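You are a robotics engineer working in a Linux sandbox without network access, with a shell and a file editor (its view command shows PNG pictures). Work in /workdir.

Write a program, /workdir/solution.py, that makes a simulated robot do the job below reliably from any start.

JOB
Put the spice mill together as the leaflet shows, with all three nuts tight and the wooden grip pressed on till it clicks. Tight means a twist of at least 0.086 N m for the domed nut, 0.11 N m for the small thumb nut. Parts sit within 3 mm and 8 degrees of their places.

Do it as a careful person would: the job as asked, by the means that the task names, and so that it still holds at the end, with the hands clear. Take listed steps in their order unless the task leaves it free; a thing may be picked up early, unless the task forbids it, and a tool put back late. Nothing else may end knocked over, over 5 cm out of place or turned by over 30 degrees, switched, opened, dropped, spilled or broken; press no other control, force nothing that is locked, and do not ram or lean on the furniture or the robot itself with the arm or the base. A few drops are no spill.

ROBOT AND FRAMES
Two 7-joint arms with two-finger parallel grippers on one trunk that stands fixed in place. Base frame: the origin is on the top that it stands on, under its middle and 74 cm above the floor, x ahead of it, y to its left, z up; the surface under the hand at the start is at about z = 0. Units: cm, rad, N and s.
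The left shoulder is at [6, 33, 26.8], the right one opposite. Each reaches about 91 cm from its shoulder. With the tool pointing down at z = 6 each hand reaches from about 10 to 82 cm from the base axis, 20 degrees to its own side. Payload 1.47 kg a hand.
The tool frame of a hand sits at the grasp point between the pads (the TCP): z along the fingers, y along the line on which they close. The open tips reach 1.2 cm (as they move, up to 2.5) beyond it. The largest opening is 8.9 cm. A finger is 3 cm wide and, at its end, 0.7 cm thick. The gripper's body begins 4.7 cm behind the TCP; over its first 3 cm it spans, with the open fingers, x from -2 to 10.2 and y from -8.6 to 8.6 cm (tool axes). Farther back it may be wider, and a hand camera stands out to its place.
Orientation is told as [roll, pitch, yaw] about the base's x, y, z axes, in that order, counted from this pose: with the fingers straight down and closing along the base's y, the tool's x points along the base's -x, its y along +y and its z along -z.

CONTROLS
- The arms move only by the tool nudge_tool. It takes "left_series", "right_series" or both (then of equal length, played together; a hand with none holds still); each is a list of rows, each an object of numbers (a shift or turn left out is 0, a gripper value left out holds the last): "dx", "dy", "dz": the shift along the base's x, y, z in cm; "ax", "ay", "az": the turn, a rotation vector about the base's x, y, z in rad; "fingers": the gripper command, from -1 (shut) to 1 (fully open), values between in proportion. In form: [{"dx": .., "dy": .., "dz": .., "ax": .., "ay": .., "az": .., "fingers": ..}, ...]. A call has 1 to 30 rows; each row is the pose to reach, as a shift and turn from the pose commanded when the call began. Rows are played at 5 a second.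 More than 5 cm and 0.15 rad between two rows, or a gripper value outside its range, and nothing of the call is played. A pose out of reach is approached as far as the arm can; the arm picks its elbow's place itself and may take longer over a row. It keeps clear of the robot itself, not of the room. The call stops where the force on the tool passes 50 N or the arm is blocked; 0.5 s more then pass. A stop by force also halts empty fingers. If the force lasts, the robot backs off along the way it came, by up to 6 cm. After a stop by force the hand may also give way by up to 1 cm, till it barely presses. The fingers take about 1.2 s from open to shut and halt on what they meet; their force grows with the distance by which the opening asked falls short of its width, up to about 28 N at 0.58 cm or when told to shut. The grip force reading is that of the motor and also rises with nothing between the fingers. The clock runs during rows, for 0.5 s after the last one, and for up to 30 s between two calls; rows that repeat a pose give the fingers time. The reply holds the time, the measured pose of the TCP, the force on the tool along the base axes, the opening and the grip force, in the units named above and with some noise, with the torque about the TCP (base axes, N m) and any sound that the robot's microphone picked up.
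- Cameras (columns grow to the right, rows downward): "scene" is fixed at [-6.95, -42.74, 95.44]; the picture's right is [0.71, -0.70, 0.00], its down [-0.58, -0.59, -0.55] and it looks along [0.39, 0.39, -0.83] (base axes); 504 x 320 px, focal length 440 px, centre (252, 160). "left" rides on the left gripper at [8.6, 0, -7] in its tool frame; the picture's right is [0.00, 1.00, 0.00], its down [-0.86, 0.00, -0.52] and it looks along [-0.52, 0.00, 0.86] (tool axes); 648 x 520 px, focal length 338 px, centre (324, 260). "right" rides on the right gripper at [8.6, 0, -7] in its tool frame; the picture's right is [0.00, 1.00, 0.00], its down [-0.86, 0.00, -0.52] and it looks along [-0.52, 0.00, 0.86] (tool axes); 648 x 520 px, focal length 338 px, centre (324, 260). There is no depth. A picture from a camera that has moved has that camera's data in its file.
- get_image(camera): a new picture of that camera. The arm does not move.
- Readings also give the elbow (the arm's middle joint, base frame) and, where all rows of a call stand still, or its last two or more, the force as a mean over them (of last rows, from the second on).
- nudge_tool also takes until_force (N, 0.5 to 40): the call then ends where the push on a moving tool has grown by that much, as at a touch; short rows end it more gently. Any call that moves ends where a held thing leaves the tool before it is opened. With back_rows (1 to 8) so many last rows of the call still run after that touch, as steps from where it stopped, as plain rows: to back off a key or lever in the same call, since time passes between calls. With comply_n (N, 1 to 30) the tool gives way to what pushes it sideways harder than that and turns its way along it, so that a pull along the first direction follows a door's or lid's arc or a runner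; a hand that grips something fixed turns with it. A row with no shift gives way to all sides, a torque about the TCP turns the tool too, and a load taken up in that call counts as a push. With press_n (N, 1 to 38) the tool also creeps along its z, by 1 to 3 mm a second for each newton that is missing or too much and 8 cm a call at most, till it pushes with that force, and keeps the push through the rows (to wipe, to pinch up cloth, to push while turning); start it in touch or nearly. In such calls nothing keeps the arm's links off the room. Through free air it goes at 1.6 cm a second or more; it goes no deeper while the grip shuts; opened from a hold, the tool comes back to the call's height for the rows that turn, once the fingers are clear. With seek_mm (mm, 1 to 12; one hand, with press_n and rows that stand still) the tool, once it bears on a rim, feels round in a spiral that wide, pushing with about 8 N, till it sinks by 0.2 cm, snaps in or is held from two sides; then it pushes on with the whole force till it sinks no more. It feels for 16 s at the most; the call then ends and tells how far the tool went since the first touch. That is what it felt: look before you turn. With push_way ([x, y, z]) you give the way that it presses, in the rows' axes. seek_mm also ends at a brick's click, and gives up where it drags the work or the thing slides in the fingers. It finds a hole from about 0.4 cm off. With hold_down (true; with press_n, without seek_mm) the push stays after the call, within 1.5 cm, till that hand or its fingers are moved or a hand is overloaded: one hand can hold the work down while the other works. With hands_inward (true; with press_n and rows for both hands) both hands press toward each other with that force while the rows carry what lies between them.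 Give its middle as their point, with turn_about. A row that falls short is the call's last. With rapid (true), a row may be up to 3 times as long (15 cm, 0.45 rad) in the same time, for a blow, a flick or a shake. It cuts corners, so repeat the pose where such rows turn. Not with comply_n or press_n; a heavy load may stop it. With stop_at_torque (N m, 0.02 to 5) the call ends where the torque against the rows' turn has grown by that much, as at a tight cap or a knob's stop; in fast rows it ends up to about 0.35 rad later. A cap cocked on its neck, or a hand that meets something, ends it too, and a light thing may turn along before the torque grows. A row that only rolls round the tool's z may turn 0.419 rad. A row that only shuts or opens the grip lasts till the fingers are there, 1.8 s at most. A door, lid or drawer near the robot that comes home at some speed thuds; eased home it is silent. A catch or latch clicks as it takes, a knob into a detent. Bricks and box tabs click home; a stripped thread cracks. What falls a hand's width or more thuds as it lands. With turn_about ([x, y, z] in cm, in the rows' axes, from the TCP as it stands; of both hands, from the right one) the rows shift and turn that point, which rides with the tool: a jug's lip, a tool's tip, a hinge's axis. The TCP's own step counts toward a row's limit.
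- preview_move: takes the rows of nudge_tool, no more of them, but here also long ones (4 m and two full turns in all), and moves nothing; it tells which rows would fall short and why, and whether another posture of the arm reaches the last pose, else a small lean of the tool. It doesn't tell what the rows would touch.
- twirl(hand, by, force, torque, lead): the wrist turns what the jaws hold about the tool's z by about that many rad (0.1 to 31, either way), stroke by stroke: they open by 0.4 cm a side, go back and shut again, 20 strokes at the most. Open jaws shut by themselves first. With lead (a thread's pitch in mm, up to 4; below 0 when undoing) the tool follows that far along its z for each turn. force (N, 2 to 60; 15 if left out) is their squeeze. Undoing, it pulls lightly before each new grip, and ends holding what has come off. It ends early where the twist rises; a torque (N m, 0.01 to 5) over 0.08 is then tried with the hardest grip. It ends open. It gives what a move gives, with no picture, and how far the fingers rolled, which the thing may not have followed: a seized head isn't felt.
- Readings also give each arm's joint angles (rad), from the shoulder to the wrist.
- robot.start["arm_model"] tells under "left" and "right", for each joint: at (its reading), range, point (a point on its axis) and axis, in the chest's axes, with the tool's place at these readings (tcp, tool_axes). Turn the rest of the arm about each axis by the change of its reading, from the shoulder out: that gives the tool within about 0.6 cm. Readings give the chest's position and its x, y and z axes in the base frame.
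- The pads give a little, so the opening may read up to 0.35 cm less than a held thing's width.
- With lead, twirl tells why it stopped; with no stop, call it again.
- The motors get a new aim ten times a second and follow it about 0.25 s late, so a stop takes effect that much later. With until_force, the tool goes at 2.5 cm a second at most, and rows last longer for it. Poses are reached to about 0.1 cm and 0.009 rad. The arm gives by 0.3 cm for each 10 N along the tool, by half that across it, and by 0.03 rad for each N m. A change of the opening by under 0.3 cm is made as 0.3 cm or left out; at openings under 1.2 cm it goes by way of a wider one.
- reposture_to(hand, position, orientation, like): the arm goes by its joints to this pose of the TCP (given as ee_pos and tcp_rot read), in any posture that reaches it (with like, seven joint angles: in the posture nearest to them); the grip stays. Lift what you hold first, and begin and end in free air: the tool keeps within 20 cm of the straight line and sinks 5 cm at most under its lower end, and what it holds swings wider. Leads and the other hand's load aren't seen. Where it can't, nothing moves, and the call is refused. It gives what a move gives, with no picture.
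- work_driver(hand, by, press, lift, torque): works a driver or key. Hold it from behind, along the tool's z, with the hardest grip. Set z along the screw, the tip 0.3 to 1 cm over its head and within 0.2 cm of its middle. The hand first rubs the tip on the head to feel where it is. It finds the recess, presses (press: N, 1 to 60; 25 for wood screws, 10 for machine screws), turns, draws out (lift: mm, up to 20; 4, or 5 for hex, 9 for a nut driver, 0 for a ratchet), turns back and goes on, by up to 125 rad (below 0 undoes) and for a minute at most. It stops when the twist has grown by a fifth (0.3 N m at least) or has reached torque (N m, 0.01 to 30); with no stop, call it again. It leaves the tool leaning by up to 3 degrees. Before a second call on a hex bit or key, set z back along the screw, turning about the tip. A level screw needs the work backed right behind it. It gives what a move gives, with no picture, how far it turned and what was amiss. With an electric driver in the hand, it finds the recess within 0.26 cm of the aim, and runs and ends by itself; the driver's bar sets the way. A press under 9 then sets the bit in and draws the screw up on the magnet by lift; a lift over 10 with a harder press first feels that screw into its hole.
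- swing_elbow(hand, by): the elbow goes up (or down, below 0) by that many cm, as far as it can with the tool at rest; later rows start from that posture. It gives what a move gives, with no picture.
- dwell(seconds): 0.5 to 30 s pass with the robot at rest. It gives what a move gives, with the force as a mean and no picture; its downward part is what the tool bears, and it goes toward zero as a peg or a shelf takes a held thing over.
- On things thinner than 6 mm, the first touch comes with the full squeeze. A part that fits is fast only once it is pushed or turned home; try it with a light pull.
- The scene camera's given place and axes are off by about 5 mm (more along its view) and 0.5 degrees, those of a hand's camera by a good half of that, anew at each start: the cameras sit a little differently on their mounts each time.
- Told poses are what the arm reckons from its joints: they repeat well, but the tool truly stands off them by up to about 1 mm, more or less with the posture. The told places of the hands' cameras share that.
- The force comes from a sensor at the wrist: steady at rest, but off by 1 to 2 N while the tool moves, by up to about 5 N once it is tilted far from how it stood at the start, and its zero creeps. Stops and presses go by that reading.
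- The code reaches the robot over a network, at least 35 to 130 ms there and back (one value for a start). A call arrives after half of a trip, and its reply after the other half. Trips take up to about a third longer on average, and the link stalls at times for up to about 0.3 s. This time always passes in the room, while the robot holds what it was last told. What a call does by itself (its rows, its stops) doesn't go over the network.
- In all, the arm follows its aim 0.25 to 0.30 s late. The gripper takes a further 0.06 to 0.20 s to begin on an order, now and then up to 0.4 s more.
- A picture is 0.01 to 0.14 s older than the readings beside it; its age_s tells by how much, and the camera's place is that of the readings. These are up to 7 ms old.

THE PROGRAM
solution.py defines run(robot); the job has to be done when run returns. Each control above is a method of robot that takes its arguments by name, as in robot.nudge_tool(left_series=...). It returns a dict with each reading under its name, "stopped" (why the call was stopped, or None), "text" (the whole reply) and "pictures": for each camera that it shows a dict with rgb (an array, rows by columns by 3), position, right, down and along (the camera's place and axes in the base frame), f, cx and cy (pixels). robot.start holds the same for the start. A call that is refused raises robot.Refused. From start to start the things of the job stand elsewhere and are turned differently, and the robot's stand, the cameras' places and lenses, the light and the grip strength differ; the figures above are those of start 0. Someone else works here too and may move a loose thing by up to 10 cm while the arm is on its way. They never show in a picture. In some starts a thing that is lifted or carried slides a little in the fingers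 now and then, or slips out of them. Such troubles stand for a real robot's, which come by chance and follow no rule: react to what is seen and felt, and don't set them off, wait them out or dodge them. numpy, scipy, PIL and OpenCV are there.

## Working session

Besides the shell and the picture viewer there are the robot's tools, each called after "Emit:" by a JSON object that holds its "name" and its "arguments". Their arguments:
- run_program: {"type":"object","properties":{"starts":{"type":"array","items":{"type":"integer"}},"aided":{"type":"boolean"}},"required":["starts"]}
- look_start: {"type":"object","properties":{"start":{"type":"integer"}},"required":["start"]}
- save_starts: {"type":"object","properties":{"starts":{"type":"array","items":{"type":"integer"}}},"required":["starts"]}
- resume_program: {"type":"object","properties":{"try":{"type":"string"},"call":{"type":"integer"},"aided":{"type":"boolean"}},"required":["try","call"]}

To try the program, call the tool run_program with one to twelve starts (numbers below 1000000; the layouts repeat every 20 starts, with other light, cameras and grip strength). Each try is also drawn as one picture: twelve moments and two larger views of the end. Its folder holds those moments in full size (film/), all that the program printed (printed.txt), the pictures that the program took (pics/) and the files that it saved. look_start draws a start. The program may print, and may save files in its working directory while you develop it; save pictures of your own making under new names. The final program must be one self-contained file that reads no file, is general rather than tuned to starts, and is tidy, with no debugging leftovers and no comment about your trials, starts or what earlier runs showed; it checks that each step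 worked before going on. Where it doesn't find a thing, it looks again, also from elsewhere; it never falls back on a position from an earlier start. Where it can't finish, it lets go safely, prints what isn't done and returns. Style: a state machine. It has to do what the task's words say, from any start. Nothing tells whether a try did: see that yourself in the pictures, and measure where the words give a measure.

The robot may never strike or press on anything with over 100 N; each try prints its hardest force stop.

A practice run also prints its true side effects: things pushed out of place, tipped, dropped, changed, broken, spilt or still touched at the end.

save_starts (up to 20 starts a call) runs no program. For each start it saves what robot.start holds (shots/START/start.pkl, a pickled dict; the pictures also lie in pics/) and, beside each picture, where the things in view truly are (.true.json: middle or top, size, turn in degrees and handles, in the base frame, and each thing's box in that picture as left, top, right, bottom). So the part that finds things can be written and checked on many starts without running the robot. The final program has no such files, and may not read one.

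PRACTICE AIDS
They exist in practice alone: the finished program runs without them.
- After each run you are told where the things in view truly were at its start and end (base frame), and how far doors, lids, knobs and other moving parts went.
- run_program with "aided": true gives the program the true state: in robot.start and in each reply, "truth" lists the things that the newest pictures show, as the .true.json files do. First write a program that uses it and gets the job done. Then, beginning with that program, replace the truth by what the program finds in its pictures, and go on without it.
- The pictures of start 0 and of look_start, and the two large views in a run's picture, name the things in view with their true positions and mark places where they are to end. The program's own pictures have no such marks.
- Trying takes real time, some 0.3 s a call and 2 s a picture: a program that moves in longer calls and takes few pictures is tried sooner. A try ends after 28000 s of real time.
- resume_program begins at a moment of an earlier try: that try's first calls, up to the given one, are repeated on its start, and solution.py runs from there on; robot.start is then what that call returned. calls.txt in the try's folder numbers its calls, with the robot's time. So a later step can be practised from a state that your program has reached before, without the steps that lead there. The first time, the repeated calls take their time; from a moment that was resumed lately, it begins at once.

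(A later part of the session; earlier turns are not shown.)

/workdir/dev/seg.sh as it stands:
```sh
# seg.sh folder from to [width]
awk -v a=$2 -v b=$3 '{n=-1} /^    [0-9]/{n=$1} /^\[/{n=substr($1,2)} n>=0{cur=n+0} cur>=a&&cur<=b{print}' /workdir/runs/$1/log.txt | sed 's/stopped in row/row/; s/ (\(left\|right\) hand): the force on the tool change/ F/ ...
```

```bash
cd /workdir; bash dev/seg.sh 032_start106 50 132 150; echo ...; bash dev/seg.sh 032_start106 324 337 190;  bash dev/seg.sh 032_start106 388 402 150
```

```text
  => LINE_UP cpu 1.4 drawer at [25.27 13.31 13.15] tilt 0 yaw 2 | err [-0.13 -0.09 -0.05] tilt 0 yaw 2
[50 112s] LINE_UP drawer
51 l 3  p 22.93,13.22,14.64 r 0.01,-0.20,-3.11 w 5.60 F 0.1,0.1,-0.4 Tz 0.000
52 l 25 uf=3 p 22.92,13.32,4.86 r 0.01,-0.20,-3.11 w 5.60 F 0.3,-0.3,-0.5 Tz -0.010
55 l 3  p 22.80,13.29,4.82 r -0.00,-0.20,-3.11 w 5.60 F 0.1,-0.3,-0.6 Tz -0.010
  => SLIDE_IN cpu 0.9 drawer at [25.29 13.41  3.3 ] tilt 0 yaw 2 | err [-0.31  0.01 -0.  ] tilt 1 yaw 2
[55 123s] SLIDE_IN drawer
56 l 3  p 22.79,13.29,4.82 r -0.00,-0.20,-3.11 w 5.60 F 0.1,0.0,-0.3 Tz -0.010
57 l 16 uf=3 p 23.65,13.30,4.67 r -0.00,-0.20,-3.11 w 5.60 F 0.0,-0.6,-0.6 Tz -0.050 STOP row 8 Fd 
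58 l 9 press_n=1.5 p 23.67,13.26,4.63 r -0.00,-0.20,-3.11 w 5.60 F -1.6,-0.8,0.3 Tz -0.110
59 l 9 press_n=1.5 p 23.99,13.26,4.30 r -0.00,-0.20,-3.11 w 5.60 F 0.4,-0.2,-0.2 Tz -0.010
60 l 9 press_n=1.5 p 24.44,13.35,4.18 r -0.00,-0.20,-3.11 w 5.60 F 0.1,-0.1,0.8 Tz -0.030
61 l 9 press_n=1.5 p 24.67,13.36,3.91 r -0.00,-0.20,-3.11 w 5.60 F 0.4,-0.1,0.3 Tz -0.020
62 l 7 uf=5 p 25.95,13.39,3.93 r -0.00,-0.20,-3.11 w 5.60 F -0.2,-0.1,0.3 Tz 0.000
63 l 7 uf=5 p 26.66,13.42,3.95 r -0.00,-0.20,-3.11 w 5.60 F -0.1,0.7,1.3 Tz 0.020 STOP row 6 Fd 
64 l 7 uf=5 p 26.71,13.44,3.96 r -0.00,-0.20,-3.11 w 5.60 F 0.4,0.3,0.1 Tz 0.000 STOP row 3 Fd 
65 l 7 uf=5 p 26.96,13.46,3.97 r -0.00,-0.20,-3.11 w 5.60 F 0.0,0.5,1.9 Tz 0.000 STOP row 4 Fd 
66 l 7 uf=5 p 26.96,13.46,3.97 r -0.00,-0.20,-3.11 w 5.60 F 0.0,0.2,0.8 Tz 0.020 STOP row 2 Fd 
67 l 7 uf=5 p 26.98,13.45,3.96 r -0.00,-0.20,-3.11 w 5.60 F 0.6,0.6,0.2 Tz 0.060 STOP row 2 Fd 
68 l 7 uf=5 p 26.98,13.45,3.96 r -0.00,-0.20,-3.11 w 5.60 F 0.4,0.8,1.6 Tz -0.010 STOP row 2 Fd 
71 l 7  p 22.82,13.35,3.88 r -0.01,-0.19,-3.11 w 5.60 F 0.4,-0.1,-0.3 Tz -0.010
72 l 3  p 22.82,13.26,4.80 r -0.00,-0.19,-3.11 w 5.60 F 0.1,0.1,-0.4 Tz 0.000
  => LINE_UP cpu 0.2 drawer at [25.31 13.38  3.28] tilt 0 yaw 2 | err [-4.29 -0.12  0.58] tilt 3 yaw 2
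[72 149s] LINE_UP drawer
73 l 3  p 22.92,13.20,4.88 r -0.01,-0.19,-3.11 w 5.60 F 0.3,0.1,-0.6 Tz -0.010
74 l 1 uf=3 p 22.91,13.23,4.73 r -0.01,-0.19,-3.11 w 5.60 F 0.4,0.1,-0.5 Tz 0.000
77 l 3  p 22.79,13.32,4.70 r 0.01,-0.20,-3.11 w 5.60 F -0.2,-0.3,-0.4 Tz -0.010
  => SLIDE_IN cpu 0.9 drawer at [25.36 13.37  3.34] tilt 0 yaw 2 | err [-0.14  0.07 -0.16] tilt 3 yaw 2
[77 154s] SLIDE_IN drawer
78 l 3  p 22.76,13.33,5.05 r 0.01,-0.20,-3.11 w 5.60 F 0.2,-0.4,-0.3 Tz -0.020
79 l 16 uf=3 p 23.76,13.45,5.05 r 0.01,-0.20,-3.11 w 5.60 F -0.8,-0.2,-0.1 Tz -0.040 STOP row 9 Fd 
80 l 9 press_n=1.5 p 23.81,13.28,4.79 r 0.01,-0.20,-3.11 w 5.60 F -1.9,-0.7,0.1 Tz -0.130
81 l 9 press_n=1.5 p 23.85,13.32,4.64 r 0.01,-0.20,-3.11 w 5.60 F -1.7,-1.2,-0.6 Tz -0.130
82 l 9 press_n=1.5 p 23.82,13.33,4.39 r 0.01,-0.20,-3.11 w 5.60 F 0.5,-0.2,-0.4 Tz -0.010
83 l 9 press_n=1.5 p 23.89,13.40,4.20 r 0.00,-0.20,-3.11 w 5.60 F -2.0,-1.0,-0.6 Tz -0.140
84 l 9 press_n=1.5 p 24.23,13.33,3.96 r 0.01,-0.20,-3.11 w 5.60 F 0.1,0.1,-0.6 Tz -0.010
85 l 9 press_n=1.5 p 24.56,13.42,3.73 r 0.00,-0.20,-3.11 w 5.60 F -0.5,-0.1,0.0 Tz -0.010
86 l 7 uf=5 p 25.76,13.44,3.72 r 0.00,-0.20,-3.10 w 5.60 F -1.3,0.6,1.3 Tz 0.070
87 l 7 uf=5 p 25.96,13.48,3.76 r 0.00,-0.20,-3.11 w 5.60 F 1.7,0.0,-0.9 Tz 0.040 STOP row 3 Fd 
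88 l 7 uf=5 p 25.99,13.46,3.76 r 0.00,-0.20,-3.11 w 5.60 F 0.9,-0.6,0.7 Tz -0.090 STOP row 3 Fd 
89 l 7 uf=5 p 25.97,13.46,3.77 r 0.00,-0.20,-3.11 w 5.60 F 0.5,0.0,0.7 Tz 0.000 STOP row 2 Fd 
90 l 7 uf=5 p 25.98,13.46,3.76 r 0.00,-0.20,-3.11 w 5.60 F 0.4,0.0,0.5 Tz 0.000 STOP row 2 Fd 
91 l 7 uf=5 p 25.98,13.47,3.76 r 0.00,-0.20,-3.11 w 5.60 F 0.5,-0.6,-0.3 Tz -0.060 STOP row 2 Fd 
92 l 7 uf=5 p 25.98,13.48,3.76 r 0.00,-0.20,-3.11 w 5.60 F 0.1,0.0,0.5 Tz -0.010 STOP row 2 Fd 
95 l 6  p 22.82,13.40,3.66 r 0.00,-0.20,-3.11 w 5.60 F 0.4,0.2,-0.4 Tz 0.000
96 l 4  p 22.79,13.32,4.67 r 0.00,-0.20,-3.11 w 5.60 F 0.3,0.0,-0.6 Tz -0.010
  => TROUBLE the drawer does not go in cpu 0.2 drawer at [25.36 13.38  3.31] tilt 0 yaw 2 | err [-3.24 -0.22  0.71] tilt 4 yaw 2
[96 184s] RECOVER drawer
  => CARRY cpu 0.1 drawer at [25.36 13.38  3.31] tilt 0 yaw 2 | err [-3.24 -0.22  0.71] tilt 4 yaw 2
[96 184s] CARRY drawer
97 r reposture_to  p 41.67,-25.66,25.33 r -0.63,-0.41,2.36 w 0.00 F -0.4,-0.1,0.1 Tz 0.060
98 r reposture_to  p 19.93,-55.03,32.03 r -0.00,0.00,2.15 w 0.00 F -0.3,-0.1,0.4 Tz 0.020
99 l 7  p 22.71,13.33,16.03 r 0.00,-0.20,-3.11 w 5.60 F 0.3,0.2,-0.3 Tz -0.010
100 l reposture_to  p 22.79,13.00,15.96 r 0.00,-0.19,-3.09 w 5.60 F 0.5,0.1,-0.5 Tz -0.010
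101 l 3  p 22.73,13.03,14.52 r -0.00,-0.20,-3.09 w 5.60 F 0.4,0.0,0.0 Tz -0.010
102 r 2  p 19.98,-55.02,32.02 r 0.00,0.00,2.15 w 0.00 F -0.3,0.0,0.2 Tz 0.020
103 r reposture_to  p 40.02,-31.11,26.56 r -0.22,-0.14,2.03 w 0.00 F -0.7,0.0,0.2 Tz 0.020
104 r reposture_to  p 28.21,0.00,20.71 r -0.01,-0.43,1.75 w 0.00 F -0.2,0.1,0.2 Tz 0.020
  => LINE_UP cpu 2.1 drawer at [25.25 13.22 13.02] tilt 0 yaw 3 | err [-0.05  0.02 -0.28] tilt 4 yaw 3
[106 199s] LINE_UP drawer
107 l 3  p 22.97,13.33,14.50 r 0.00,-0.19,-3.11 w 5.60 F 0.5,0.0,0.1 Tz 0.000
108 l 25 uf=3 p 22.97,13.30,4.78 r 0.00,-0.19,-3.11 w 5.60 F 0.4,0.1,0.0 Tz 0.000
111 l 3  p 22.89,13.26,4.69 r -0.00,-0.21,-3.11 w 5.60 F 0.6,-0.1,-0.3 Tz -0.010
114 l 3  p 22.76,13.34,4.55 r 0.00,-0.22,-3.10 w 5.60 F 0.6,-0.1,0.1 Tz -0.010
  => SLIDE_IN cpu 1.8 drawer at [25.42 13.42  3.25] tilt 0 yaw 2 | err [-0.08  0.12 -0.25] tilt 4 yaw 2
[114 211s] SLIDE_IN drawer
115 l 3  p 22.76,13.34,4.56 r 0.00,-0.22,-3.10 w 5.60 F 0.5,-0.2,-0.1 Tz -0.010
116 l 15 uf=3 p 23.94,13.33,4.52 r 0.00,-0.22,-3.11 w 5.60 F -0.3,-0.4,-0.4 Tz -0.040 STOP row 10 Fd
117 l 9 press_n=1.6 p 24.00,13.33,4.35 r 0.00,-0.22,-3.11 w 5.60 F -1.6,-1.1,-0.3 Tz -0.130
118 l 9 press_n=1.6 p 24.02,13.24,4.13 r 0.00,-0.22,-3.11 w 5.60 F -2.2,-0.8,-0.3 Tz -0.050
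119 l 9 press_n=1.6 p 24.10,13.32,3.84 r 0.00,-0.22,-3.11 w 5.60 F -2.6,-1.3,0.1 Tz -0.010
120 l 9 press_n=1.6 p 24.23,13.37,3.74 r 0.00,-0.22,-3.11 w 5.60 F 0.5,0.0,-0.3 Tz -0.010
123 l 4  p 22.77,13.44,3.78 r 0.00,-0.22,-3.11 w 5.60 F 0.8,0.3,-0.1 Tz 0.010
124 l 3  p 22.74,13.33,4.46 r 0.00,-0.22,-3.11 w 5.60 F 0.3,0.3,-0.4 Tz 0.010
  => LINE_UP cpu 0.2 drawer at [25.4  13.41  3.16] tilt 0 yaw 2 | err [-1.4  -0.09  0.66] tilt 4 yaw 2
[124 228s] LINE_UP drawer
125 l 3  p 22.79,13.11,4.51 r 0.00,-0.22,-3.11 w 5.60 F 0.3,0.2,-0.4 Tz 0.000
126 l 1 uf=3 p 22.88,13.13,4.61 r 0.00,-0.22,-3.11 w 5.60 F 0.1,0.2,-0.5 Tz 0.000
129 l 3  p 22.94,13.27,4.77 r 0.01,-0.20,-3.11 w 5.60 F 0.1,0.2,-0.3 Tz 0.000
132 l 4  p 23.24,13.30,5.02 r -0.00,-0.33,-3.12 w 5.60 F 0.2,0.0,-0.2 Tz 0.000
...
324 l 2  p 41.46,29.09,19.96 r 0.00,-0.00,1.58 w 2.88 F 0.1,1.0,0.2 Tz -0.020
326 l 3  p 41.35,29.09,20.07 r 0.00,-0.00,1.58 w 2.88 F 0.3,1.0,0.0 Tz -0.020
327 l 30 uf=4 p 41.36,29.13,12.62 r 0.00,-0.00,1.58 w 2.88 F 0.3,0.8,0.1 Tz 0.000
328 l 5 uf=4 p 41.42,29.13,11.46 r 0.00,-0.00,1.58 w 2.88 F 0.2,0.9,0.1 Tz -0.020
329 l 2  p 41.43,29.13,11.45 r 0.00,-0.00,1.58 w 1.20 F 0.9,1.1,0.2 Tz -0.020
330 l 11 uf=12 p 41.42,29.18,15.00 r 0.00,-0.00,1.58 w 1.20 F 0.1,0.8,-1.4 Tz -0.020
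  => CARRY cpu 0.1 spindle at [41.41 29.18 10.92] tilt 0 yaw 1 | err [-0.09 -0.12  3.52] tilt 0 yaw 0
[330 582s] CARRY spindle
331 l 8  p 41.39,29.16,27.99 r 0.00,-0.00,1.58 w 1.20 F 0.1,0.8,-1.1 Tz -0.020
332 l reposture_to  p 38.94,13.83,28.00 r 0.00,-0.00,-3.10 w 1.20 F 0.2,0.9,-0.6 Tz -0.010
333 l 5  p 38.93,13.80,22.24 r 0.00,-0.00,-3.10 w 1.20 F -0.1,0.8,-1.1 Tz 0.000
334 r 2  p 19.99,-55.00,32.00 r -0.00,0.00,2.15 w 0.00 F 0.5,0.0,0.1 Tz -0.010
335 r reposture_to  p 42.36,-34.24,29.55 r -0.22,-0.10,1.83 w 0.00 F 0.0,-0.1,0.1 Tz 0.030
336 r reposture_to  p 36.50,0.72,26.29 r -0.00,-0.43,1.40 w 0.00 F -0.4,-0.1,0.0 Tz 0.010
388 l 30 uf=3 p 39.18,13.92,17.14 r 0.00,-0.61,2.65 w 3.00 F 0.3,1.2,-0.1 Tz 0.080
389 l 30 uf=3 p 39.27,13.87,12.82 r 0.00,-0.61,2.65 w 3.00 F 0.8,1.1,0.0 Tz 0.090
390 l 15 uf=3 p 39.28,13.84,10.67 r 0.00,-0.60,2.65 w 3.00 F 0.6,0.9,-0.1 Tz 0.060
  => RELEASE cpu 0.0 cone at [38.9  13.8   8.84] tilt 0 yaw 17 | err [ -0.    -0.2  -10.96] tilt 1 yaw 15
[390 696s] RELEASE cone
391 l 2  p 39.26,13.85,10.66 r 0.00,-0.61,2.65 w 3.80 F -0.2,1.4,1.4 Tz 0.060
392 l 7 uf=5 p 39.25,13.86,13.18 r 0.00,-0.60,2.65 w 3.84 F 0.2,1.4,0.1 Tz 0.070
393 l 2  p 39.25,13.86,13.17 r 0.00,-0.60,2.65 w 5.84 F 0.4,1.4,0.3 Tz 0.070
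394 l 4  p 39.24,13.86,16.15 r 0.00,-0.60,2.65 w 5.84 F 0.2,1.1,0.3 Tz 0.050
  => CHECK cpu 0.0 cone at [38.9  13.8   8.84] tilt 0 yaw 17 | err [ -0.    -0.2  -10.96] tilt 1 yaw 15
[394 703s] CHECK cone
397 r reposture_to  p 42.72,-34.72,31.24 r 0.32,-0.10,-1.79 w 0.00 F 0.2,-0.1,0.4 Tz 0.040
398 r reposture_to  p 19.99,-55.06,32.02 r -0.00,-0.00,2.15 w 0.00 F 0.5,0.0,0.5 Tz 0.010
  => NEXT_PART cpu 0.4 cone at [38.87 13.81  8.23] tilt 0 yaw 17 | err [-0.13 -0.19  0.03] tilt 0 yaw 18
[398 708s] NEXT_PART cone
  => FIND cpu 0.0
[398 708s] FIND ring
399 l 7  p 39.21,13.86,28.01 r 0.00,-0.60,2.65 w 5.84 F 0.6,1.2,0.4 Tz 0.080
400 l reposture_to  p 47.64,44.62,27.98 r 0.00,-0.28,-2.80 w 5.84 F 0.6,0.6,0.4 Tz 0.000
401 l 8  p 47.63,44.44,14.42 r 0.00,-0.28,-2.80 w 5.84 F 0.2,0.2,0.2 Tz -0.010
402 l 2  p 47.64,44.42,14.43 r -0.00,-0.28,-2.79 w 0.48 F 0.2,0.5,0.0 Tz 0.000
```

```bash
cd /workdir; cat src/20_parts.py; cat src/80_plans.py
```

```text
# ---------------------------------------------------------------- the things of the job
# Each has its origin under its middle; the box's x points to its back.

BOARD_TOP, BOX_TOP, STUD_Y, PIN_X = 0.8, 7.2, 6.8, 8.55
SPINDLE_FOOT, CRANK_FOOT, SPINDLE_TOP = 4.9, 16, 18.2

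SHAPES = {
    "box": Shape(
        [Block(both(6), both(8.2), (1.2, BOX_TOP)), Block((-6.4, 6.6), both(8.8), (0, 1.2)), tube(2.55, 3.2, BOX_TOP, 7.9)]
        + [Turned([(0, BOX_TOP), (0.9, BOX_TOP), (0.9, 8), (0.3, 8), (0.3, 9.5), (0, 9.5)], at=(0, y, 0)) for y in both(STUD_Y)],
        [Block(both(3.3), both(0.45), (BOX_TOP, 7.9)), Block((-6, 4), both(3), (1.2, 4.6)), tube(0, 0.65, 4.9, BOX_TOP)], gap=0.4),
    "drawer": Shape(
        [Block((-3.7, 5.5), both(2.8), (0, 3.2)),
         Turned([(0, 3.7), (0.35, 3.7), (0.35, 4.4), (0.8, 4.8), (0.8, 5.5), (0, 5.5)], at=(0, 0, 1.6), R=about_y(-np.pi / 2))],
        [Block((-3.25, 5.05), both(2.35), (0.53, 3.2))], gap=0.35, rounding=0.2),
    "spindle": Shape([tube(0, 0.6, 0, 11.25), Block(both(0.4), both(0.4), (11.25, 12.15)), tube(0, 0.3, 12.15, 13.3)]),
    "cone": Shape([Turned([(0.62, 0), (1.55, 0), (1.55, 0.8), (1.1, 2), (0.62, 2)])]),
    "ring": Shape([tube(1.8, 2.4, 0, 2)] + [Block((s * 2.3, s * 3.1), both(0.28), (0, 0.65)) for s in both(1)], rounding=0.08),
    "hopper": Shape(
        [Turned([(2.52, 0), (2.9, 0), (2.9, 1.1), (3.9, 5), (3.55, 5), (2.52, 1.1)]), tube(0.69, 1.08, 3.2, 4)]
        + [Block(both(1.11), (s * 2.7, s * 7.9), (0, 0.4)) for s in both(1)]
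        + [Block(both(0.25), (s * 0.9, s * 3.3), (3.5, 4)) for s in both(1)],
        [tube(0, 0.38, 0, 0.4, at=(0, y, 0)) for y in both(STUD_Y)], gap=0.35, rounding=0.12),
    "thumb nut": Shape([Turned([(0.3, 0), (0.65, 0), (0.65, 1.04), (1.08, 1.04), (1.08, 2), (0.3, 2)])], rounding=0.04),
    "cover": Shape([Turned([(0.69, 0), (3.45, 0), (3.45, 0.5), (3.9, 0.5), (3.9, 0.8), (1.18, 1.4), (1.18, 2.6), (0.69, 2.6)])], gap=0.35),
    "collar": Shape([tube(0.7, 1.3, 0, 1)], rounding=0.1),
    "crank": Shape(
        [Block(both(1.1), both(1.1), (0, 1)), Block((1.1, 9.5), both(0.8), (0, 0.52)), tube(0, 0.25, 0.52, 2.4, at=(PIN_X, 0, 0))],
        [Block(both(0.45), both(0.45), (0, 1))], rounding=0.1),
    "washer": Shape([tube(0.39, 1.12, 0, 0.3)], rounding=0.06),
    "domed nut": Shape([Turned([(0.3, 0), (1.28, 0), (1.28, 1.05), (1.15, 1.05), (1.05, 1.5), (0.75, 1.95), (0.3, 2.2),
                                (0, 2.2), (0, 1.2), (0.3, 1.2)])], rounding=0.08),
    "grip": Shape([Turned([(0.27, 0), (0.8, 0), (1.28, 1.18), (1.28, 2.6), (0.98, 3.2), (0.39, 3.5), (0, 3.5), (0, 2), (0.27, 2)])]),
    "board": Shape([Block(both(14), both(11), (0, BOARD_TOP))], gap=0.6, rounding=0.05),
    "holder": Shape([tube(0.7, 1.54, 0, 3)]),
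    "rails": Shape([Block(both(1.9), (s * 3.17, s * 3.83), (0, 0.85)) for s in both(1)]),
    "peg": Shape([tube(0, 0.8, -1, 0), tube(0, 0.28, 0, 0.7)]),
    "leaflet": Shape([Block((0, 0.3), both(21), (0, 32), R=about_y(0.6))], gap=1.0),
}

# What stands on each of the two boards, and the parts that are kept on it.
FITTINGS = [{"holder": (9, -7.2, BOARD_TOP)}, {"rails": (10, 2.5, BOARD_TOP), "peg": (-10, 7.5, 1.8)}]
KEPT_ON = {"spindle": "holder", "washer": "peg"}

# The small features that show how a nearly round part is turned, with the angle after which they repeat.
KEYS = {
    "spindle": (Shape([Block(both(0.4), both(0.4), (11.25, 12.15))], gap=0.12), np.pi / 2),
    "ring": (Shape([Block((s * 2.4, s * 3.1), both(0.28), (0, 0.65)) for s in both(1)], gap=0.12), np.pi),
}
KNOB = Shape(SHAPES["drawer"].solids[1:], gap=0.15)
ROUND = ("cone", "thumb nut", "cover", "collar", "washer", "domed nut", "grip")
SAME_WAY_UP = ("collar", "washer")

# From the largest part to the least: the length of edge that it shows, then its lightness, redness and yellowness.
LOOKS = {
    "hopper": (38, (-1.7, -0.7), (0.35, 1.05), (-0.3, -0.1)),
    "drawer": (21, (-0.95, 0.1), (-0.15, 0.2), (-0.05, 0.35)),
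    "cover": (13, (-0.5, 0.4), (-0.3, -0.1), (-0.38, -0.17)),
    "crank": (15, (-1.3, -0.3), (-0.4, 0), (-0.36, -0.15)),
    "spindle": (4.5, (-0.8, 0.4), (-0.4, -0.15), (-0.35, -0.1)),
    "washer": (3.5, (-0.5, 0.8), (-0.4, -0.1), (-0.4, -0.1)),
    "ring": (9, (-0.85, 0), (-0.4, -0.12), (-0.33, -0.1)),
    "cone": (5, (-0.95, 0.2), (-0.4, -0.12), (-0.36, -0.15)),
    "collar": (6, (-1.85, -0.5), (-0.3, 0.05), (-0.33, 0.03)),
    "domed nut": (5.5, (-1.1, -0.1), (-0.15, 0.2), (0.1, 0.8)),
    "thumb nut": (3.5, (-1.3, 0.5), (-0.25, 0.3), (-0.25, 0.8)),
    "grip": (2.5, (-0.45, 0.3), (-0.15, 0.1), (-0.05, 0.2)),
}
NAMES = {kind: ["left thumb nut", "right thumb nut"] if kind == "thumb nut" else [kind] for kind in LOOKS}
KIND = {name: kind for kind, names in NAMES.items() for name in names}


# ---------------------------------------------------------------- the leaflet's steps, and how to hold the parts for them

@dataclass(frozen=True)
class Step:
    name: str
    seat: tuple  # the part's place on its base
    stages: tuple  # the heights over its seat at which it is lined up
    yaws: tuple = ()  # how it may be turned on its base; for a nut, how the hand may be turned
    wiggle: float = 0.0  # how far it is turned to and fro to find its seat
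    drop: float = 0.0  # how far it may slide into its seat after it is let go
    proud: float = 0.0  # how far it stands over its seat until it is screwed or pressed on
    slack: float = 0.5  # how far short it may stop and yet be in
    lean: float = 0.55  # how far the hand may lean
    sweep: float = 0.0  # the stroke with which a nut is screwed on
    torque: float = 0.0  # the least twist at which it is tight
    base: str = "box"


QUARTER = np.pi / 2
STEPS = [
    Step("drawer", (-2, 0, 1.2), (0,), yaws=(0,), lean=0.3),
    Step("spindle", (0, 0, SPINDLE_FOOT), (3.2,), yaws=tuple(circle(4)), slack=1.1, lean=0.8),
    Step("cone", (0, 0, BOX_TOP), (11.6,), drop=1.1, slack=1, lean=0.8),
    Step("ring", (0, 0, BOX_TOP), (11.6, 2.6), yaws=tuple(circle(2)), wiggle=0.2, slack=0.3, lean=0.8),
    Step("hopper", (0, 0, 8), (7.7, 2.1), yaws=tuple(circle(2)), wiggle=0.07, lean=0),
    Step("right thumb nut", (0, -STUD_Y, 8.5), (1.6,), yaws=(QUARTER, -QUARTER), proud=0.65, slack=1.3, lean=0, sweep=2.04, torque=0.11),
    Step("left thumb nut", (0, STUD_Y, 8.5), (1.6,), yaws=(-QUARTER, QUARTER), proud=0.65, slack=1.3, lean=0, sweep=2.04, torque=0.11),
    Step("cover", (0, 0, 12.4), (6.4,), slack=1),
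    Step("collar", (0, 0, 15), (3.8,), drop=0.3, lean=0.8),
    Step("crank", (0, 0, CRANK_FOOT), (2.8,), yaws=(-QUARTER,), wiggle=0.2, drop=0.2, lean=0.8),
    Step("washer", (0, 0, 17), (1.8,), drop=0.6, slack=0.3),
    Step("domed nut", (0, 0, 17.3), (1.5,), yaws=(1.3, 1.3 + QUARTER), proud=0.7, slack=1.35, lean=0, sweep=2.04, torque=0.086),
    Step("grip", (PIN_X, 0, 0.4), (2.6,), proud=0.2, slack=1, lean=1.1, base="crank"),
]
# Where the drawer is, from its seat: before the box, just inside, and when it is let go.
DRAWER_OUT, DRAWER_ENTERED, DRAWER_LET_GO = np.array([(-10.5, 0, 0.5), (-8.3, 0, 0.05), (-3.7, 0, 0.1)])
EASY = 1.6  # a plan that costs less than this is good enough

# How a part may be tipped when it is put down.
UPRIGHT, LYING, UPSIDE_DOWN = (0,), (QUARTER, -QUARTER), (np.pi,)
ANYHOW = UPRIGHT + LYING + UPSIDE_DOWN


@dataclass(frozen=True)
class Band:
    """A strip at which a part can be pinched, from so many sides."""
    width: float
    bottom: float
    top: float
    sides: tuple = tuple(circle(24))
    x: float = 0.0
    cost: float = 0.0
    play: float = 0.45  # how much narrower the hold may turn out


ACROSS = (0, np.pi)
BANDS = {
    "drawer": [Band(5.6, 0.5, 2.3, ACROSS, -2.4), Band(5.6, 0.5, 2.3, ACROSS, 1), Band(5.6, 0.5, 2.3, ACROSS, 3.8, 0.5)],
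    "spindle": [Band(1.2, 7.8, 9.8), Band(1.2, 5.5, 7.5, cost=0.5)],
    "cone": [Band(3.1, 0, 0.8)],
    "ring": [Band(4.8, 0.8, 2)],
    "hopper": [Band(7.8, 4.25, 5)],
    "thumb nut": [Band(2.16, 1.1, 2), Band(1.3, 0, 0.95, cost=0.3)],
    "cover": [Band(2.36, 1.55, 2.6)],
    "collar": [Band(2.6, 0, 1)],
    "crank": [Band(2.2, 0, 1, ACROSS), Band(2.2, 0.55, 1, (QUARTER, -QUARTER), cost=0.8)]
             + [Band(1.6, 0, 0.52, ACROSS, x, 1.5) for x in (3, 4.7, 6.4)] + [Band(0.5, 1, 2.4, tuple(circle(8)), PIN_X, 3)],
    "washer": [Band(2.25, -0.2, 0.3)],
    "domed nut": [Band(2.56, 0, 1.05)],
    "grip": [Band(2.56, 1.18, 2.6)],
}


@dataclass(frozen=True)
class Pinch:
    """The band's middle lies `aside` from the pads' middle and `depth` behind the tips."""
    band: Band
    lean: float
    aside: float
    depth: float
    cost: float

    def pose(self, spin, thing):
        R = thing.R @ tool_axes(spin, self.lean)
        middle = thing.at([self.band.x, 0, (self.band.bottom + self.band.top) / 2])
        return middle - R @ [self.aside, 0, tip_reach(self.band.width) - self.depth], R


@dataclass(frozen=True)
class Snatch:
    """A hold on a part just as it lies."""
    band: Band
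    offset: np.ndarray
    R: np.ndarray

    def pose(self, _, thing):
        return thing.middle + self.offset, self.R


@lru_cache(None)
def pinches(band, lean):
    """The places on the pads for a band at this lean, the surest first."""
    length, found = band.top - band.bottom, []
    line = np.outer(np.linspace(-0.5, 0.5, 21) * length, tool_axes(0, lean)[2])
    for aside, depth in product((0, *both(0.4), *both(0.7), *both(1)), (-0.25, -0.15, -0.05, 0.05, 0.15, 0.25, 0.4, 0.6, 0.9, 1.3)):
        bite = length * np.mean((np.abs(aside + line[:, 0]) < 1.4) & (depth - line[:, 2] > 0.15 * abs(np.sin(lean))))
        if bite >= min(0.27, 0.7 * length):
            cost = band.cost + 1.3 * max(1 - bite / min(length, 0.9), 0) + 0.25 * abs(aside) + 0.1 * abs(depth - 0.6)
            found.append(Pinch(band, lean, aside, depth, cost))
    return sorted(found, key=lambda pinch: pinch.cost)


@lru_cache(None)
def suits(kind, pinch, spin):
    """Whether the gripper touches the part at the band alone."""
    part, width = Thing(SHAPES[kind], np.eye(3), np.zeros(3)), pinch.band.width
    p, R = pinch.pose(spin, part)
    P = part.dots(1500)
    return (Blocks(finger_blocks(width + 0.12), R, p).distance(P).min() > 0
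            and Blocks(finger_blocks(width + 1), R, p).distance(P).min() > 0.12
            and Blocks(palm_blocks(width), R, p).distance(P).min() > 0.5)


def way_out(R):
    """The most upward direction in which open fingers can leave a part."""
    return unit(UP - R[2, 1] * R[:, 1])


@dataclass
class Goal:
    cost: float
    thing: Thing  # a seat is given in its base's frame
    q: np.ndarray
    drop: float = 0.0


@dataclass
class Plan:
    cost: float
    hand: Hand
    pinch: Pinch
    spin: float
    opening: float
    q: np.ndarray
    goal: Goal
    to_seat: bool
    origin: Goal = None  # where the part was taken
    troubles: int = 0
    misses: int = 0
    eyes: tuple = ()  # from where the other hand has watched


class Planner:
    """Chooses the hand and the grasp that take a part to its seat, or else to a place from where it can be taken there."""

    def __init__(self, rig, step, failed):
        self.rig, self.bench, self.step, self.kind, self.failed = rig, rig.bench, step, KIND[step.name], failed
        self.ground, self.shape = self.bench.ground(step.name), SHAPES[self.kind]
        self.postures, self.goals, self.prospects = {}, {}, {}
        self.spots = {hand: self.free_spots(hand) for hand in rig.hands}

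    def plan(self):
        part = self.bench.things[self.step.name]
        direct, usual = self.search(part), LYING if self.kind == "grip" else UPRIGHT
        if direct:
            plans = [direct, direct.cost > 2.5 and self.search(part, usual)]
            return min(filter(None, plans), key=lambda plan: plan.cost + 0.6 * (not plan.to_seat))
        ways = (usual, LYING, UPSIDE_DOWN, ANYHOW) if self.kind in ROUND or tilt(part.R) > 1 else (usual,)
        return next(filter(None, (self.search(part, tips) for tips in ways)), None) or self.snatch(part)

    def snatch(self, part):
        """A plan that takes a part which offers no proper hold between the fingers anyhow, and moves it to a free place."""
        plans = []
        for hand, yaw, lean in product(self.rig.hands, circle(24), np.arange(-3, 4) * 0.35):
            R = tool_axes(yaw, lean)
            width = round(np.ptp(part.skin @ R[:, 1]), 1)
            p = part.middle - (tip_reach(width) - 0.6) * R[:, 2]
            lift = self.lift_needed(p, R, width) + 0.1
            hold, p = Snatch(Band(width, 0, 0, play=1.2), p + lift * UP - part.middle, R), p + lift * UP
            q = self.posture(hand, p, R) if width < 8 and lift < 1.2 and self.room(p, R, width) else None
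            for rank, spot in enumerate(self.spots[hand] * (q is not None)):
                thing = resting(self.shape, part.R, 0).moved(spot)
                end = hold.pose(0, thing)[0]
                if self.lift_needed(end, R, width) < 0.1 and self.posture(hand, end, R) is not None:
                    retried = sum(angle_between(R, old) < 0.35 for _, old, _ in self.failed)
                    goal, cost = Goal(0, thing, self.posture(hand, end, R)), hand.strain(p, q) + lift + width + 0.2 * rank + retried
                    plans.append(Plan(cost, hand, hold, 0, width + 0.7, q, goal, False))
                    break
        return min(plans, key=lambda plan: plan.cost, default=None)

    def prospect(self, thing):
        """What it would cost to take the part on from this place on the table."""
        key = *np.round(thing.middle), *np.round(thing.R[:, 2] if self.kind in ROUND else thing.R.ravel(), 1)
        if key not in self.prospects:
            if tilt(thing.R) > 2:
                plan = self.search(thing, LYING, np.inf)
            else:
                plan = self.search(thing, (), EASY) or tilt(thing.R) > 1 and self.search(thing, UPRIGHT, 2 * EASY)
            self.prospects[key] = plan.cost / (2 - plan.to_seat) if plan else np.inf
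        return self.prospects[key]

    def posture(self, hand, p, R, sweep=0.0):
        key = hand.side, sweep, *np.round(p / 4), *np.round(R, 2).ravel()
        if key not in self.postures:
            q = hand.reach(p, R, self.ground, hand.other.blocks(hand.other.home_q), sweep)
            can_lift = q is not None and hand.chain.inverse(np.array([*p[:2], max(p[2], 35)]), R, q) is not None
            self.postures[key] = q if can_lift else None
        return self.postures[key]

    def room(self, p, R, width):
        """How much room the fingers have to their sides at a grasp, or 0."""
        fingers = np.r_[finger_dots(width), finger_dots(min(width + 0.7, WIDEST))] @ R.T + p
        if fingers[:, 2].min() < 0.05 or self.ground.gap(fingers, 0.2) < 0.05 or self.ground.gap(palm_dots(width + 1) @ R.T + p, 0.9) < 0.6:
            return 0
        fingers = np.vstack([fingers + way_out(R) * rise for rise in (0, 1.5, 3.5)])
        return max((room for room in (0.2, 0.5, 0.9) if self.ground.gap(fingers, room) >= 0.05), default=0)

    def search(self, part, tips=(), enough=0.0):
        """The best plan that takes the part to its seat, or with tips to the table, where it is put down in one of these ways."""
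        if self.step.sweep and not tips and tilt(part.R) > 0.01:
            return None
        turns, best = [], None
        for band in BANDS[self.kind]:
            for spin, lean in product(band.sides, np.arange(-16, 17) * np.pi / 16):
                R = part.R @ tool_axes(spin, lean)
                wanted = any(np.cos(tip + lean) > 0.45 for tip in tips) if tips else abs(lean) <= self.step.lean
                if wanted and R[2, 2] < -0.45 and abs(R[2, 1]) < 0.7:
                    retried = sum(distance(p, part.middle) < 3 and angle_between(R, old) < 0.35 for p, old, _ in self.failed)
                    turns.append((1.5 * (1 + R[2, 2]) + 0.8 * abs(R[2, 1]) + 0.15 * abs(lean) + retried, band, spin, lean))
        for turn_cost, band, spin, lean in sorted(turns, key=lambda entry: entry[0]):
            hands = list(self.rig.hands)
            for pinch in pinches(band, lean):
                cost, bound = turn_cost + pinch.cost, best.cost - 0.4 * best.goal.cost if best else np.inf
                if not hands or cost > bound - 0.1 or best and best.cost < enough:
                    break
                if not suits(self.kind, pinch, 0 if self.kind in ROUND else spin):
                    continue
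                p, R = pinch.pose(spin, part)
                room = self.room(p, R, band.width)
                for hand in list(hands) if room else ():
                    q = self.posture(hand, p, R)
                    if q is None:
                        hands.remove(hand)
                        continue
                    total = cost + {0.2: 1.0, 0.5: 0.3, 0.9: 0}[room] + hand.strain(p, q) + 0.3 * sum(old is hand for *_, old in self.failed)
                    goal = total < bound and (self.table_goal(hand, pinch, spin, tips) if tips else self.seat_goal(hand, pinch, spin))
                    if goal and (not best or total + goal.cost < best.cost):
                        opening = min(band.width + 0.7 + 1.5 * (room - 0.2), WIDEST)
                        best = Plan(total + goal.cost, hand, pinch, spin, opening, q, goal, not tips)
                    if goal and room == 0.9 and goal.drop < 0.1:
                        hands.remove(hand)
        return best

    def lift_needed(self, p, R, width):
        """By how much the gripper, holding or opened, would cut into what stands there."""
        opened = min(width + 0.6, WIDEST)
        fingers = np.r_[finger_dots(width), finger_dots(opened)] @ R.T + p
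        return max(0.04 - self.ground.gap(fingers, 0.2), 0.2 - self.ground.gap(palm_dots(opened) @ R.T + p, 0.5), 0)

    def seat_goal(self, hand, pinch, spin):
        step, base = self.step, self.bench.things[self.step.base]
        if pinch.band.width < 1 or step.sweep and (pinch.aside or pinch.band.cost) or step.name == "domed nut" and hand.side != "left":
            return None
        seat = step.seat + DRAWER_LET_GO * (step.name == "drawer")
        to_stage = UP * step.stages[0] / 2 + base.R @ (DRAWER_OUT - DRAWER_LET_GO) * (step.name == "drawer")
        ways, options = step.yaws or circle(12), []
        for rank, way in enumerate(ways):
            thing = Thing(self.shape, about_z(way + step.sweep / 2 - spin * (self.kind in ROUND)), seat)
            key = hand.side, pinch, way, spin * (self.kind not in ROUND)
            if key not in self.goals:
                p, R = pinch.pose(spin, thing.placed(base.R, base.t))
                drop = 0 if step.sweep else self.lift_needed(p, R, pinch.band.width)
                q = self.posture(hand, p + to_stage, R, step.sweep) if drop <= step.drop else None
                self.goals[key] = drop, q
            drop, q = self.goals[key]
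            if q is not None:
                options.append(Goal(0.5 * drop + hand.chain.strain(q) + 1.5 * rank * bool(step.sweep), thing, q, drop))
        return min(options, key=lambda goal: goal.cost, default=None)

    def free_spots(self, hand):
        """Free places on the table or on a board, the most roomy and handy first."""
        P = np.stack(np.meshgrid(np.arange(17, 48), np.arange(-38, 39) + round(self.bench.middle[1]), [0.0]), -1).reshape(-1, 3)
        P = P[np.linalg.norm(P[:, :2] - hand.other.chain.points[0][:2], axis=1) > 29]
        least, most = round(min(self.shape.hi[:2]) + 1), round(self.shape.radius + 1)
        for board in self.bench.boards:
            P[(np.abs(board.own(P)[:, :2]) < board.shape.hi[:2] - least).all(1), 2] = BOARD_TOP
        cost = 0.05 * np.linalg.norm(P - [26, 4 * hand.sign, 0], axis=1) + 99 * (self.ground.height(P, least) > P[:, 2] + 0.1)
        for room, height in ((0, 0.1), (2, 0.1), (4, 1), (8, 5)):
            cost += self.ground.height(P, most + room) > P[:, 2] + height
        for place, *_ in self.failed:
            cost += 2 * (np.linalg.norm(P - place, axis=1) < 6)
        spots = []
        for _ in range(10):
            spots += [P[cost.argmin()]] * bool(cost.min() < 99)
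            cost[np.linalg.norm(P - P[cost.argmin()], axis=1) < 8] = 99
        return spots

    def rests_freely(self, thing, level):
        P = thing.dots(150)
        return self.ground.height(P, 0.9).max() < level + 0.1 and self.ground.height(P, 0.2).min() > level - 0.1

    def table_goal(self, hand, pinch, spin, tips):
        tried = []
        for (rank, spot), tip in product(enumerate(self.spots[hand]), tips):
            if np.cos(tip + pinch.lean) < 0.45:
                continue
            options, most = [], 0.05 if self.kind == "thumb nut" and tip == 0 else 0.7
            for way in circle(8):
                key = hand.side, pinch, rank, tip, way, spin * (self.kind not in ROUND)
                if key not in self.goals:
                    thing = resting(self.shape, about_z(way) @ about_y(tip) @ about_z(-spin), 0).moved(spot)
                    p, R = pinch.pose(spin, thing)
                    drop = self.lift_needed(p, R, pinch.band.width)
                    q = self.posture(hand, p, R) if drop <= most and self.rests_freely(thing, spot[2]) else None
                    self.goals[key] = None if q is None else (hand.strain(p, q) + 1.2 * drop, thing.t, q, drop)
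                if self.goals[key]:
                    cost, t, q, drop = self.goals[key]
                    thing = Thing(self.shape, about_z(way) @ about_y(tip) @ about_z(-spin), t)
                    options.append(Goal(cost + 0.2 * rank + 0.3 * abs(tip + pinch.lean), thing, q, drop))
            for goal in sorted(options, key=lambda goal: goal.cost):
                prospect = 0 if tips is ANYHOW else self.prospect(goal.thing)
                goal.cost += 0.6 * prospect
                if prospect < EASY:
                    return goal
                tried += [goal] * bool(prospect < np.inf)
        return min(tried, key=lambda goal: goal.cost, default=None)
```

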